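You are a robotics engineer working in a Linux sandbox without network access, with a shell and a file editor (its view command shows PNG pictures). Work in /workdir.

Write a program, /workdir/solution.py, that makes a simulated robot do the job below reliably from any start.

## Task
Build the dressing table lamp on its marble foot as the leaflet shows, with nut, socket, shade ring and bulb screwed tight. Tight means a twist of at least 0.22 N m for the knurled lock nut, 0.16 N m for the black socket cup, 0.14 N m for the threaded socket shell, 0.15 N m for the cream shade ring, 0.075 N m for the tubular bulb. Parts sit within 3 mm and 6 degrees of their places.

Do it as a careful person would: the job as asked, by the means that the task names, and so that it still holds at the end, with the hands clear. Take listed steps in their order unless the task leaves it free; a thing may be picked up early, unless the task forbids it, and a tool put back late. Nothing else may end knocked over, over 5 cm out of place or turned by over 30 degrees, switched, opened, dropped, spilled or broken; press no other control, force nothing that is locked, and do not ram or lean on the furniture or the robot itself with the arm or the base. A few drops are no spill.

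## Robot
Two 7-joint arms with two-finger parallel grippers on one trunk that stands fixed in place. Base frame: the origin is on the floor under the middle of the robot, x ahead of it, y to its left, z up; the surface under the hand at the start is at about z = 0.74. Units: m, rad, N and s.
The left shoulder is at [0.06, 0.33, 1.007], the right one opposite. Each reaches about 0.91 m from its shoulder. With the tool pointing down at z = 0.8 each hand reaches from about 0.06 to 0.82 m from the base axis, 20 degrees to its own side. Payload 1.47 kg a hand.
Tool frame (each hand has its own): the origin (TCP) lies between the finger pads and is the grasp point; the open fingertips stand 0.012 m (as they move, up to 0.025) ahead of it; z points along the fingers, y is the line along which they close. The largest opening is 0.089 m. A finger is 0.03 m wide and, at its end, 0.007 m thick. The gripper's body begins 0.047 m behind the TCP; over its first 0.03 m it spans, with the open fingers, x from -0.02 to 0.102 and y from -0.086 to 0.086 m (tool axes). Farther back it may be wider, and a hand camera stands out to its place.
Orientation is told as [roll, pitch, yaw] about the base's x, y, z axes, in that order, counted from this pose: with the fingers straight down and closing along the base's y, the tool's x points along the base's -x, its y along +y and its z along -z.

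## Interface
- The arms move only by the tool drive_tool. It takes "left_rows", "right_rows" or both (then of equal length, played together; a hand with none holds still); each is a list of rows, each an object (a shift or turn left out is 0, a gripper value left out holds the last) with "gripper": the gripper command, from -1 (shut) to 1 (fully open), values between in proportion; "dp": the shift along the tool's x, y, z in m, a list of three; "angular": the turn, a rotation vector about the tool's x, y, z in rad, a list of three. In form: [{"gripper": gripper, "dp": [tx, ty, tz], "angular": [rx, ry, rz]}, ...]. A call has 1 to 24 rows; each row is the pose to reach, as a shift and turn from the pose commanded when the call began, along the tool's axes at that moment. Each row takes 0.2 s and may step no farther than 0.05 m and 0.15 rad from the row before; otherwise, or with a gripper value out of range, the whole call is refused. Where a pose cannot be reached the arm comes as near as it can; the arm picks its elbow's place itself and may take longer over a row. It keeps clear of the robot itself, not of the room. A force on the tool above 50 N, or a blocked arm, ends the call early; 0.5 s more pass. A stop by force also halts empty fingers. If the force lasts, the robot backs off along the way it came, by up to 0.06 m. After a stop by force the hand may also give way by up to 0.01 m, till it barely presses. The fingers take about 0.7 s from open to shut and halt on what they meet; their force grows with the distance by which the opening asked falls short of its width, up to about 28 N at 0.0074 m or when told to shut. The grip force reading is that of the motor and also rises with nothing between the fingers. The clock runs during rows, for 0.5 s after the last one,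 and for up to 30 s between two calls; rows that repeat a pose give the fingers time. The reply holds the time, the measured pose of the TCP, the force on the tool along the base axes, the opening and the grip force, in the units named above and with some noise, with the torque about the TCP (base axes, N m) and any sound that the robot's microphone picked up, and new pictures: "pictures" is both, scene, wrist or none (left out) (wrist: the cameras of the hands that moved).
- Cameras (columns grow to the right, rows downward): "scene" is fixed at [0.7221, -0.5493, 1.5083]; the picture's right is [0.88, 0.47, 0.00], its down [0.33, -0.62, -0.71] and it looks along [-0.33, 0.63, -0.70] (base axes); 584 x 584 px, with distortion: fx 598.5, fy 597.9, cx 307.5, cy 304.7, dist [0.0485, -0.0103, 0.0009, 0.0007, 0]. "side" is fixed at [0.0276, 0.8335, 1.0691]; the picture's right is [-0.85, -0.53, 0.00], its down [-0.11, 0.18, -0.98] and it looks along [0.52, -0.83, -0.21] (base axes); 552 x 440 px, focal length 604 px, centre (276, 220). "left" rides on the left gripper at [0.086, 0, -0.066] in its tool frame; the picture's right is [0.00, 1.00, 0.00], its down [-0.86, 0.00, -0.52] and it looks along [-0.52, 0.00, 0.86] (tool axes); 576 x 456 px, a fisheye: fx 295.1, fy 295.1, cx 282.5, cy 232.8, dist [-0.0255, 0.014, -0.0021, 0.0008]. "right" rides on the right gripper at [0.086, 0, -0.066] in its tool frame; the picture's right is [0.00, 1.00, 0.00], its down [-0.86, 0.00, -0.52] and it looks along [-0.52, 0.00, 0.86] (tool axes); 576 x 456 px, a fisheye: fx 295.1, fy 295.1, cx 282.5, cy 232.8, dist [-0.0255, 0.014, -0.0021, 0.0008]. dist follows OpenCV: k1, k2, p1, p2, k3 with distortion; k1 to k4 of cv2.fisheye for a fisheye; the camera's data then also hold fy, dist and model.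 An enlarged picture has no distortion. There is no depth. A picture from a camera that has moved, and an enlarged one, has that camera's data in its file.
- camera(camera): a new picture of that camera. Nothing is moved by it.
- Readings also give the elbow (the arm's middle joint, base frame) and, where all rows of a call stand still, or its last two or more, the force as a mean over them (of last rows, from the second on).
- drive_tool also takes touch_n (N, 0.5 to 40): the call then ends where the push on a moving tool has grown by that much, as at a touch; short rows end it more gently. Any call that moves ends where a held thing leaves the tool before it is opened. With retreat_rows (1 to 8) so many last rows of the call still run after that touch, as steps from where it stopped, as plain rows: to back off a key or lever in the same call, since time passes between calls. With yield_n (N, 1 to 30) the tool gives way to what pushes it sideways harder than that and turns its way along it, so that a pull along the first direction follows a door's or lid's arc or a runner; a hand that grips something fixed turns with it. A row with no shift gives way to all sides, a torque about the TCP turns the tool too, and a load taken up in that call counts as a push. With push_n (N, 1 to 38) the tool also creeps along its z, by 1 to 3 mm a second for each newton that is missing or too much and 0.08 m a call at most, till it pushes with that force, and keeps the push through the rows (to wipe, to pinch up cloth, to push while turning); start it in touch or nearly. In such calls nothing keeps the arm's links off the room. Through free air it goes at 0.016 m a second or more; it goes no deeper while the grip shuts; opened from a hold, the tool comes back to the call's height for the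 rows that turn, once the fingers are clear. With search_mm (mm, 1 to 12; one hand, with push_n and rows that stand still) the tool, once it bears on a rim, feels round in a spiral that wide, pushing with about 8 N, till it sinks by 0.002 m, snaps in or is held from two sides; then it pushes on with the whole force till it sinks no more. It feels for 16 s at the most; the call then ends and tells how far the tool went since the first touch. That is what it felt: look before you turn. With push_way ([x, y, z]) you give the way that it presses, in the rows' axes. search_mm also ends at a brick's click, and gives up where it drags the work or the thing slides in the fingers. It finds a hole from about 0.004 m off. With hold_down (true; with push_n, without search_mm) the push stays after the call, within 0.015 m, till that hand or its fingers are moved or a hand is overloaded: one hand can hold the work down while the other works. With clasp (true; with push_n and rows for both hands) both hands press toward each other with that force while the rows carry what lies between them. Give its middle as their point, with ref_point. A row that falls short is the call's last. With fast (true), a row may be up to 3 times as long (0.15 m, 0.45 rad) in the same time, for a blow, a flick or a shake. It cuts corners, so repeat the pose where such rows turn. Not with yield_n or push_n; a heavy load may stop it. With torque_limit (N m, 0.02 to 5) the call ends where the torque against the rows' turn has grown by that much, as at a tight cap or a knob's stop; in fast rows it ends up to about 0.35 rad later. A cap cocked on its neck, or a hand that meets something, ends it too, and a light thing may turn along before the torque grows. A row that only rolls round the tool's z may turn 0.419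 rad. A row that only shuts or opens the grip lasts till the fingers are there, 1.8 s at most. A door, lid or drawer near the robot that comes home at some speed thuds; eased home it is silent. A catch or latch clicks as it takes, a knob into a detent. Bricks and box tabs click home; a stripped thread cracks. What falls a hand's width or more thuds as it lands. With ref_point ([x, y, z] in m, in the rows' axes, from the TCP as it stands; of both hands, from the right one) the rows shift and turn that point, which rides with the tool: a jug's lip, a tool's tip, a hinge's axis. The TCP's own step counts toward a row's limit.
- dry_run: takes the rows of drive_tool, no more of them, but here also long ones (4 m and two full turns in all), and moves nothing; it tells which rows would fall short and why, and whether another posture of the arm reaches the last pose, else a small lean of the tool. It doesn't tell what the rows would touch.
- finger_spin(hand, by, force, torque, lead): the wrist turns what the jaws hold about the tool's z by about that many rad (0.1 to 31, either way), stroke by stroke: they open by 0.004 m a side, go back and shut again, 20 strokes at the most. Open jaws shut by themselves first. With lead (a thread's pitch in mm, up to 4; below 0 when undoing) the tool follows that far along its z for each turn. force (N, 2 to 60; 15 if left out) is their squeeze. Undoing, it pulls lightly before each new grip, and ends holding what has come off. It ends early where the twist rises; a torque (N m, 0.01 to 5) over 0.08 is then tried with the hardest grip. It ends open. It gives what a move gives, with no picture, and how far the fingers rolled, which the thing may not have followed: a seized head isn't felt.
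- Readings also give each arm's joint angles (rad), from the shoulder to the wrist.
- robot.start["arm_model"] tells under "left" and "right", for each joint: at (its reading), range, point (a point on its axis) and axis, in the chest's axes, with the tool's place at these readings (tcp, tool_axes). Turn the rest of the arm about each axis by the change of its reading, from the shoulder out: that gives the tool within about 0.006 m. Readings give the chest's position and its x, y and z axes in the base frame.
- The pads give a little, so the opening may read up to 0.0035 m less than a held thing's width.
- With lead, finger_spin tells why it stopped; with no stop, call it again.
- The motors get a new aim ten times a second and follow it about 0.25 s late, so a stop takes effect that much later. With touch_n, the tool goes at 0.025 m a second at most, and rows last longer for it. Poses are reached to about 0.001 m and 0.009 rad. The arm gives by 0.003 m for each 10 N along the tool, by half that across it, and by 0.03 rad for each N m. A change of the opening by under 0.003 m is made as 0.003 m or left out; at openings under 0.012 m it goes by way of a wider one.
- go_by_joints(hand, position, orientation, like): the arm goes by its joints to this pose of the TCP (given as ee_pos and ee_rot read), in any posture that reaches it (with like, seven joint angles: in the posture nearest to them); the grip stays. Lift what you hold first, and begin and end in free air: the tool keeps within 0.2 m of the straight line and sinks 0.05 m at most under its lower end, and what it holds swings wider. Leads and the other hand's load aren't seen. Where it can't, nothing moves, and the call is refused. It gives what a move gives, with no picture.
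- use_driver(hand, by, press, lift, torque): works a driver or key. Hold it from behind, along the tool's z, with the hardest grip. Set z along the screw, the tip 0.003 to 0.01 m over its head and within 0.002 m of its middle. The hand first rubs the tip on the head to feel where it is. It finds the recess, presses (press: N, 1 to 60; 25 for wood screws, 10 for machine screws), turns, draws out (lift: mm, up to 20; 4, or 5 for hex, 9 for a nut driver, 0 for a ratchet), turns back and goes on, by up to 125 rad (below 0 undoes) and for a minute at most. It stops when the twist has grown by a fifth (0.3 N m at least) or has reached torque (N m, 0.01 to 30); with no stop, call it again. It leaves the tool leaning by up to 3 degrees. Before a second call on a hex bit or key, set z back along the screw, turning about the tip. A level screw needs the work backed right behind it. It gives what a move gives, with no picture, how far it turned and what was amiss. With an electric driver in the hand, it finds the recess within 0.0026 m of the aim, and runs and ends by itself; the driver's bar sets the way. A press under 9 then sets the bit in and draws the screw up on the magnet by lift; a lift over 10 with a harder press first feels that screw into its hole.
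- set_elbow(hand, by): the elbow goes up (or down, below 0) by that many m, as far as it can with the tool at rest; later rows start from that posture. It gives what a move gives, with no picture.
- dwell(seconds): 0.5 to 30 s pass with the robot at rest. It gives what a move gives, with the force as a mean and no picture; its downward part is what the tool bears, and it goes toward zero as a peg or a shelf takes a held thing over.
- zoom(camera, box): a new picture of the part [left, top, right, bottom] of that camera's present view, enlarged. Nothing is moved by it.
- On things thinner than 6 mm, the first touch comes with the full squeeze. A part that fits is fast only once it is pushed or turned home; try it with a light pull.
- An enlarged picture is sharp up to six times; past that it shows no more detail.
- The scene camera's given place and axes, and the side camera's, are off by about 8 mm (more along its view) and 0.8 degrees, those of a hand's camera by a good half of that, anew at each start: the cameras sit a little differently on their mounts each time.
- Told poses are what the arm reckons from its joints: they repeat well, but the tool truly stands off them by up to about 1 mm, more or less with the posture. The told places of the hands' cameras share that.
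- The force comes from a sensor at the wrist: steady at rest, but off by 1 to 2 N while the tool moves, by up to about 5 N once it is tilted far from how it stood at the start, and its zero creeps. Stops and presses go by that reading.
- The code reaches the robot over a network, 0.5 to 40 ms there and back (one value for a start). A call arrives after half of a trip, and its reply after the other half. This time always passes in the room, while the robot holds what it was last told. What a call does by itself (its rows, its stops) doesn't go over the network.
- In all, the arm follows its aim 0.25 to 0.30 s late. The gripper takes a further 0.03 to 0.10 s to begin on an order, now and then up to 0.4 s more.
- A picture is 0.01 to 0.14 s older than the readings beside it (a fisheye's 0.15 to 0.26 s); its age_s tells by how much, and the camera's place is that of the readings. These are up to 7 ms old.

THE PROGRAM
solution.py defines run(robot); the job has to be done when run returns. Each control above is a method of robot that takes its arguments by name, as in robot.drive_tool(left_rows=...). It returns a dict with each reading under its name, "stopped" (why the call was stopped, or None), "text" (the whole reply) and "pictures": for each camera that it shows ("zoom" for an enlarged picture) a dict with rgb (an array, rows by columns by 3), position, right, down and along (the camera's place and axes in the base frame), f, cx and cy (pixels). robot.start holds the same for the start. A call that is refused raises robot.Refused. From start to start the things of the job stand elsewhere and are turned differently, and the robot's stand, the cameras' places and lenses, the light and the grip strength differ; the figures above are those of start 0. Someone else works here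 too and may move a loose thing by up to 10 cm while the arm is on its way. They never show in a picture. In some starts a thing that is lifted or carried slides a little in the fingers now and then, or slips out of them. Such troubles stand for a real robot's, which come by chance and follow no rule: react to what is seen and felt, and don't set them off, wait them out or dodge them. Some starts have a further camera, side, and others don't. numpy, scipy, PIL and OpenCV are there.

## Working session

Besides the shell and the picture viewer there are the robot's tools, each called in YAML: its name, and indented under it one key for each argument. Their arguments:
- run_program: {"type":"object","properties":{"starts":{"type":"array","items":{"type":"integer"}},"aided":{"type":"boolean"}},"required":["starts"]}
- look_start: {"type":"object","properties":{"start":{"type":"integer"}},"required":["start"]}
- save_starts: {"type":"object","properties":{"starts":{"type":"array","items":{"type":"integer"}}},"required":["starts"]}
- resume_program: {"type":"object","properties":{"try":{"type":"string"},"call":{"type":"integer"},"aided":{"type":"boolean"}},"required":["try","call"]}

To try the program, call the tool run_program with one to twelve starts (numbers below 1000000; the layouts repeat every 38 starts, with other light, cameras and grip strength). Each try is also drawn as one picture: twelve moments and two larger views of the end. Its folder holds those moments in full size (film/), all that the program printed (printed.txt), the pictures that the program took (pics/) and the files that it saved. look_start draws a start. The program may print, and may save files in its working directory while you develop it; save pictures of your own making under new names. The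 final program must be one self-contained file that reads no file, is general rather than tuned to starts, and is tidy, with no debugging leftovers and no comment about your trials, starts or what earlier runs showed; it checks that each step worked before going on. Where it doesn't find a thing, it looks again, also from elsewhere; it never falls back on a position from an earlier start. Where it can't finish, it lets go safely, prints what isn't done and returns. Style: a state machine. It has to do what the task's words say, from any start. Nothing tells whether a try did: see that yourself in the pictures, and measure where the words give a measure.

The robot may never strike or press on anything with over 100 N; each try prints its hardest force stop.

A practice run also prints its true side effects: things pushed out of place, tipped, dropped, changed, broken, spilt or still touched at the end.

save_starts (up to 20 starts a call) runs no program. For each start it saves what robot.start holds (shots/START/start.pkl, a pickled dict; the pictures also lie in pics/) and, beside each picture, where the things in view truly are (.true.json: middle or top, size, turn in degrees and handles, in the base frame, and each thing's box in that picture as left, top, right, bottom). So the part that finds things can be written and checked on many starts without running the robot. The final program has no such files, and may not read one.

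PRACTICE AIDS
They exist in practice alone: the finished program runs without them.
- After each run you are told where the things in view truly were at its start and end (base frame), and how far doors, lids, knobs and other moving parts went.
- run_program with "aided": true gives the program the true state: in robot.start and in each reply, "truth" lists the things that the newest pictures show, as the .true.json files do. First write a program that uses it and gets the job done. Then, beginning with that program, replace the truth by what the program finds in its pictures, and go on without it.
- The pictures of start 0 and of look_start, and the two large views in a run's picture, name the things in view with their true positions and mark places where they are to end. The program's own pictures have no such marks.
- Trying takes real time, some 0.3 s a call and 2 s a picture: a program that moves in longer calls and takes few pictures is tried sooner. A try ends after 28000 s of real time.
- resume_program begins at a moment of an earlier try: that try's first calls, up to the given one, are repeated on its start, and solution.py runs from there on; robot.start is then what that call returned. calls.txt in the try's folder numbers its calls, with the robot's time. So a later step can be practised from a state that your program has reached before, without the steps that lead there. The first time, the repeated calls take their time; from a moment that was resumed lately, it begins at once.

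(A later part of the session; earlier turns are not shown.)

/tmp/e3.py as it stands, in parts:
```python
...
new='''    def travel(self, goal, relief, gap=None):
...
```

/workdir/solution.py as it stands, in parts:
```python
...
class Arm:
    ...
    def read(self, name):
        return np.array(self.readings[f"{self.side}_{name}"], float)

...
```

```bash
cd /workdir; export OMP_NUM_THREADS=1; python3 - <<'E'
import glob, os, numpy as np
from PIL import Image
rows={}
for d in sorted(glob.glob('runs/*_start*')):
    n=int(d.split('start')[-1].split('_')[0]) if d.split('start')[-1].split('_')[0].isdigit() else None
    if n is None: continue
    r=[]
    for side in ('right','left'):
        fs=[f for f in sorted(glob.glob(f'{d}/pics/*_{side}.png')) if not f.endswith(f'000_{side}.png')][:2]
        v=[]
        for f in fs:
            a=np.asarray(Image.open(f).convert('RGB'))[40:260,120:456]
            v.append(((a.max(2)>=250).mean(), np.median(a[...,1])))
        r.append(np.max(v,0) if v else (np.nan,np.nan))
    if not np.isnan(r[0][0]) and not np.isnan(r[1][0]): rows[n]=(d,r)
print(len(rows))
for n,(d,r) in sorted(rows.items(), key=lambda kv:-max(kv[1][1][0][0],kv[1][1][1][0]))[:16]:
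    p=open(d+'/printed.txt').read().strip().splitlines()
    print(d, 'R clip %.2f med %d | L clip %.2f med %d'%(r[0][0],r[0][1],r[1][0],r[1][1]), sum('Trouble' in l for l in p), p[-1][:40] if p else '')
print('darkest')
for n,(d,r) in sorted(rows.items(), key=lambda kv:min(kv[1][1][0][1],kv[1][1][1][1]))[:8]:
    p=open(d+'/printed.txt').read().strip().splitlines()
    print(d, 'R clip %.2f med %d | L clip %.2f med %d'%(r[0][0],r[0][1],r[1][0],r[1][1]), sum('Trouble' in l for l in p), p[-1][:40] if p else '')
E
grep -n "troubles = \|troubles=" solution.py; sed -n 115,145p solution.py; grep -n "cast" solution.py
```

```text
98
runs/030_start261 R clip 0.04 med 144 | L clip 0.80 med 254 4 The lamp is built.
runs/024_start114 R clip 0.07 med 157 | L clip 0.17 med 185 1 The lamp is built.
runs/023_start37 R clip 0.08 med 165 | L clip 0.16 med 161 16 Not done: brass spacer, pink bead, lock 
runs/021_start15 R clip 0.06 med 150 | L clip 0.15 med 178 1 The lamp is built.
runs/021_start4 R clip 0.03 med 136 | L clip 0.13 med 172 0 The lamp is built.
runs/020_start26 R clip 0.12 med 166 | L clip 0.09 med 167 2 The lamp is built.
runs/023_start36 R clip 0.11 med 169 | L clip 0.07 med 168 25 Not done: brass crown
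runs/022_start35 R clip 0.10 med 160 | L clip 0.00 med 143 1 The lamp is built.
runs/017_start18 R clip 0.10 med 171 | L clip 0.02 med 156 5 The lamp is built.
runs/023_start22 R clip 0.04 med 142 | L clip 0.10 med 169 9 The lamp is built.
runs/023_start14 R clip 0.10 med 142 | L clip 0.00 med 133 9 The lamp is built.
runs/024_start104 R clip 0.10 med 167 | L clip 0.06 med 165 1 The lamp is built.
runs/027_start202 R clip 0.09 med 150 | L clip 0.06 med 156 0 The lamp is built.
runs/021_start21 R clip 0.09 med 164 | L clip 0.03 med 162 2 The lamp is built.
runs/028_start231 R clip 0.07 med 153 | L clip 0.09 med 171 5 The lamp is built.
runs/028_start263 R clip 0.09 med 147 | L clip 0.00 med 131 2 The lamp is built.
darkest
runs/030_start286 R clip 0.00 med 114 | L clip 0.00 med 109 4 The lamp is built.
runs/024_start132 R clip 0.00 med 120 | L clip 0.00 med 133 1 The lamp is built.
runs/028_start262 R clip 0.00 med 120 | L clip 0.00 med 132 0 The lamp is built.
runs/024_start134 R clip 0.00 med 130 | L clip 0.00 med 122 0 The lamp is built.
runs/023_start32 R clip 0.05 med 137 | L clip 0.00 med 123 10 The lamp is built.
runs/027_start198 R clip 0.00 med 129 | L clip 0.00 med 123 1 The lamp is built.
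runs/024_start120 R clip 0.00 med 125 | L clip 0.00 med 130 0 The lamp is built.
runs/029_start228 R clip 0.00 med 125 | L clip 0.01 med 146 1 The lamp is built.
1797:        self.troubles = self.approaches = self.turns = 0
2118:        self.troubles = self.approaches = self.turns = 0
class View:
    """A picture with its camera; error is the mount's shift and turn in the camera's axes."""

    def __init__(self, picture, error, hand=None, cast=0.0):
        self.rgb = picture.get("rgb")
        self.cast = cast
        self.blockers = [hand] if hand else []
        self.told_p = np.asarray(picture["position"], float)
        axes = np.stack([picture["right"], picture["down"], picture["along"]], axis=1)
        self.told_R = Rotation.from_matrix(axes).as_matrix()
        self.f = np.array([picture["f"], picture.get("fy", picture["f"])], float)
        self.c = np.array([picture["cx"], picture["cy"]], float)
        self.fisheye = picture["dist"] if picture.get("model") == "fisheye" else None
        self.correct(error)

    def correct(self, error):
        self.p = self.told_p + self.told_R @ error[:3]
        self.R = self.told_R @ turn(error[3:])

    @cached_property
    def tones(self):
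        """Smoothed logarithmic colours, so that edges count alike in light and shade."""
        return cv2.GaussianBlur(np.log(self.rgb.astype(np.float32) + 25), (0, 0), 0.9)

    def project(self, points):
        d = (np.asarray(points) - self.p) @ self.R
        if self.fisheye is None:
            return d[..., :2] / np.maximum(d[..., 2:], 1e-6) * self.f + self.c
        r = np.linalg.norm(d[..., :2], axis=-1, keepdims=True) + 1e-12
        a = np.arctan2(r, d[..., 2:])
        bent = a * np.polyval(np.r_[self.fisheye[::-1], 1.0], a * a)
118:    def __init__(self, picture, error, hand=None, cast=0.0):
120:        self.cast = cast
214:        return np.stack(np.broadcast_arrays(r * np.cos(angle), r * np.sin(angle), z), axis=-1)
638:        self.cast = np.median(hue[wood], axis=0) - WOOD_HUE
641:                         likely & (np.linalg.norm(hue - self.cast - MAT_HUE, axis=2) < 0.06))
791:    seen = np.r_[np.median(hue_of(tones[on]), axis=0) - view.cast,
931:        self.cast = 0.0
1073:        return View(picture, self.mount_error, Hand(self.p, self.R, self.gap), self.cast)
1078:        self.cast = plan.cast
```

```bash
cd /workdir; python3 - <<'E'
from PIL import Image, ImageDraw
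import glob, json
d='runs/030_start261/pics/'
fs=[d+'000_left.png',d+'000_right.png']+[d+f'{n:03d}_zoom.png' for n in (40,43,47,50,54,57)]
z=sorted(glob.glob(d+'*_zoom.png'))
z=[f for f in z if int(f.split('/')[-1][:3])>120]
fs+=z[:16]
W,H=220,200
im=Image.new('RGB',(W*6,H*4))
for i,f in enumerate(fs[:24]):
    p=Image.open(f).convert('RGB'); p.thumbnail((W,H)); ImageDraw.Draw(p).text((4,4),f.split('/')[-1],fill=(255,0,0)); im.paste(p,(i%6*W,i//6*H))
im.save('/tmp/b261.png')
print(open(d+'062_left.json').read()[:700])
E
```

```text
{"position": [0.3973, 0.2039, 1.1859], "right": [0.0002, 1.0, -0.0044], "down": [0.8577, 0.0021, 0.5142], "along": [0.5142, -0.0038, -0.8577], "f": 295.1, "cx": 282.5, "cy": 232.8, "fy": 295.1, "dist": [-0.0255, 0.014, -0.0021, 0.0008], "model": "fisheye", "age_s": 0.234}
```

View /tmp/b261.png

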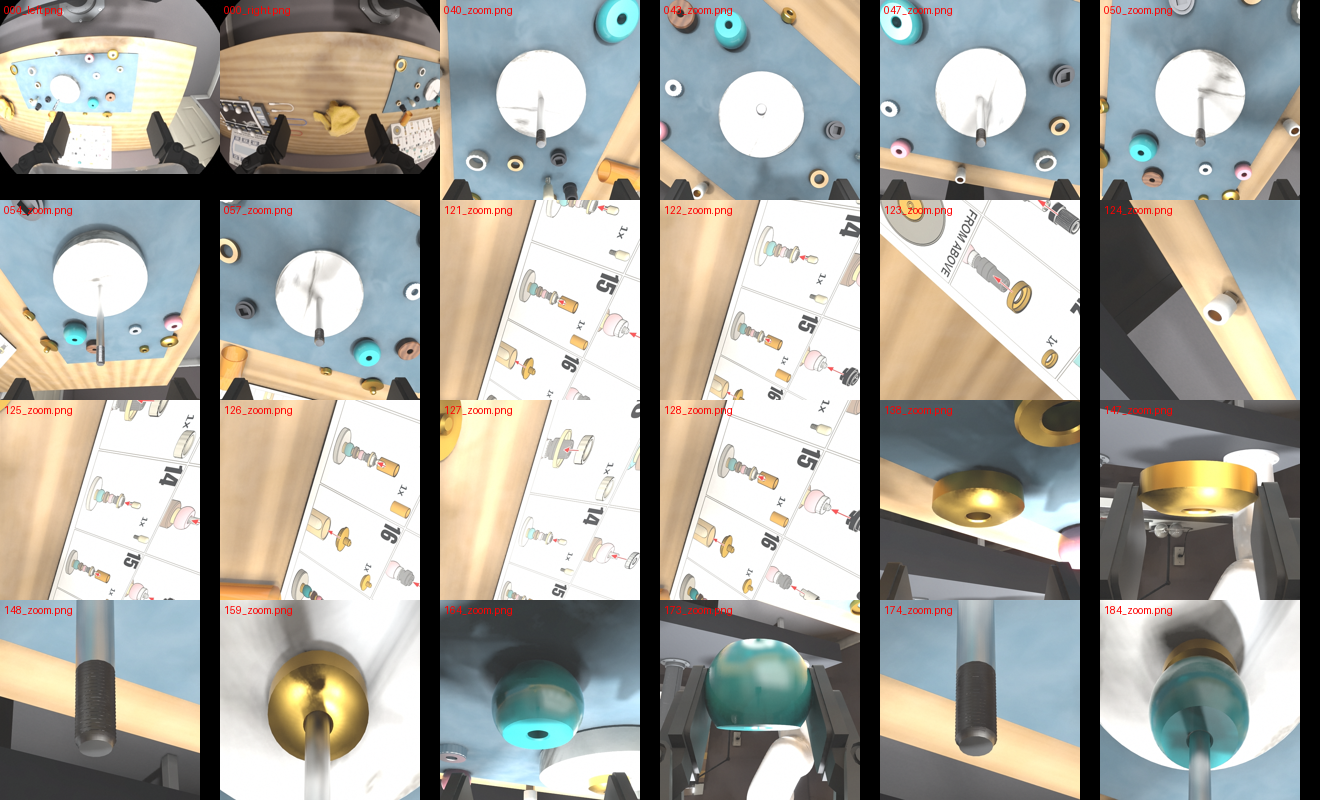

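```bash
cd /workdir; cmp solution.py runs/030_start261/solution.py && echo "final file = the one run in the last batch"; python3 -c "import ast;ast.parse(open('solution.py').read())" && echo parses; grep -nE "^(import|from) " solution.py; echo "--- leftovers?"; grep -nE "open\(|pickle|imwrite|imread|\.save\(|truth|aided|TODO|debug|trial|start [0-9]" solution.py; grep -n "print(" solution.py; echo "--- last batch"; for d in runs/030_*; do echo "$d: $(tr '\n' '|' < $d/printed.txt)"; done; cat runs/030_*/printed.txt | sort | uniq -c | sort -rn
```

```text
final file = the one run in the last batch
parses
8:import re
9:from copy import copy
10:from dataclasses import dataclass, field, replace
11:from enum import Enum, auto
12:from functools import cached_property, lru_cache
13:from itertools import islice, product
15:import cv2
16:import numpy as np
17:from scipy import ndimage
18:from scipy.spatial.transform import Rotation
--- leftovers?
1812:            print("Not done:", ", ".join(step.shape.name for step in self.to_do))
1814:            print("The lamp is built.")
1817:        print(f"Trouble: {trouble}.")
--- last batch
runs/030_start261: Trouble: the mat and the table are not in view.|Trouble: the mat and the table are not in view.|Trouble: the mat and the table are not in view.|Trouble: the mat and the table are not in view.|The lamp is built.|
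runs/030_start264: The lamp is built.|
runs/030_start266: The lamp is built.|
runs/030_start267: Trouble: the teal ball has slipped out of the fingers.|Trouble: the brass spacer is not where it was.|The lamp is built.|
runs/030_start268: The lamp is built.|
runs/030_start271: Trouble: the right arm fell short.|The lamp is built.|
runs/030_start272: Trouble: the teal ball has slipped out of the fingers.|Trouble: the teal ball is not in sight.|Trouble: the teal ball is not in sight.|Trouble: stopped in row 5 (left hand): the held thing left the tool; the commanded pose is now the measured one.|Trouble: the teal ball has slipped out of the fingers.|The lamp is built.|
runs/030_start286: Trouble: stopped in row 6 (left hand): the held thing left the tool; the commanded pose is now the measured one.|Trouble: the brass plinth has slipped out of the fingers.|Trouble: stopped in row 5 (left hand): the held thing left the tool; the commanded pose is now the measured one.|Trouble: the brass plinth has slipped out of the fingers.|The lamp is built.|
runs/030_start288: The lamp is built.|
runs/030_start294: Trouble: there is no free way for the right arm.|The lamp is built.|
runs/030_start297: Trouble: the brass crown has slipped out of the fingers.|The lamp is built.|
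runs/030_start310: Trouble: the socket cup is not where it was.|Trouble: the socket cup is not where it was.|Trouble: the socket cup is hard to come by.|The lamp is built.|
     12 The lamp is built.
      4 Trouble: the mat and the table are not in view.
      3 Trouble: the teal ball has slipped out of the fingers.
      2 Trouble: the teal ball is not in sight.
      2 Trouble: the socket cup is not where it was.
      2 Trouble: the brass plinth has slipped out of the fingers.
      2 Trouble: stopped in row 5 (left hand): the held thing left the tool; the commanded pose is now the measured one.
      1 Trouble: there is no free way for the right arm.
      1 Trouble: the socket cup is hard to come by.
      1 Trouble: the right arm fell short.
      1 Trouble: the brass spacer is not where it was.
      1 Trouble: the brass crown has slipped out of the fingers.
      1 Trouble: stopped in row 6 (left hand): the held thing left the tool; the commanded pose is now the measured one.
```

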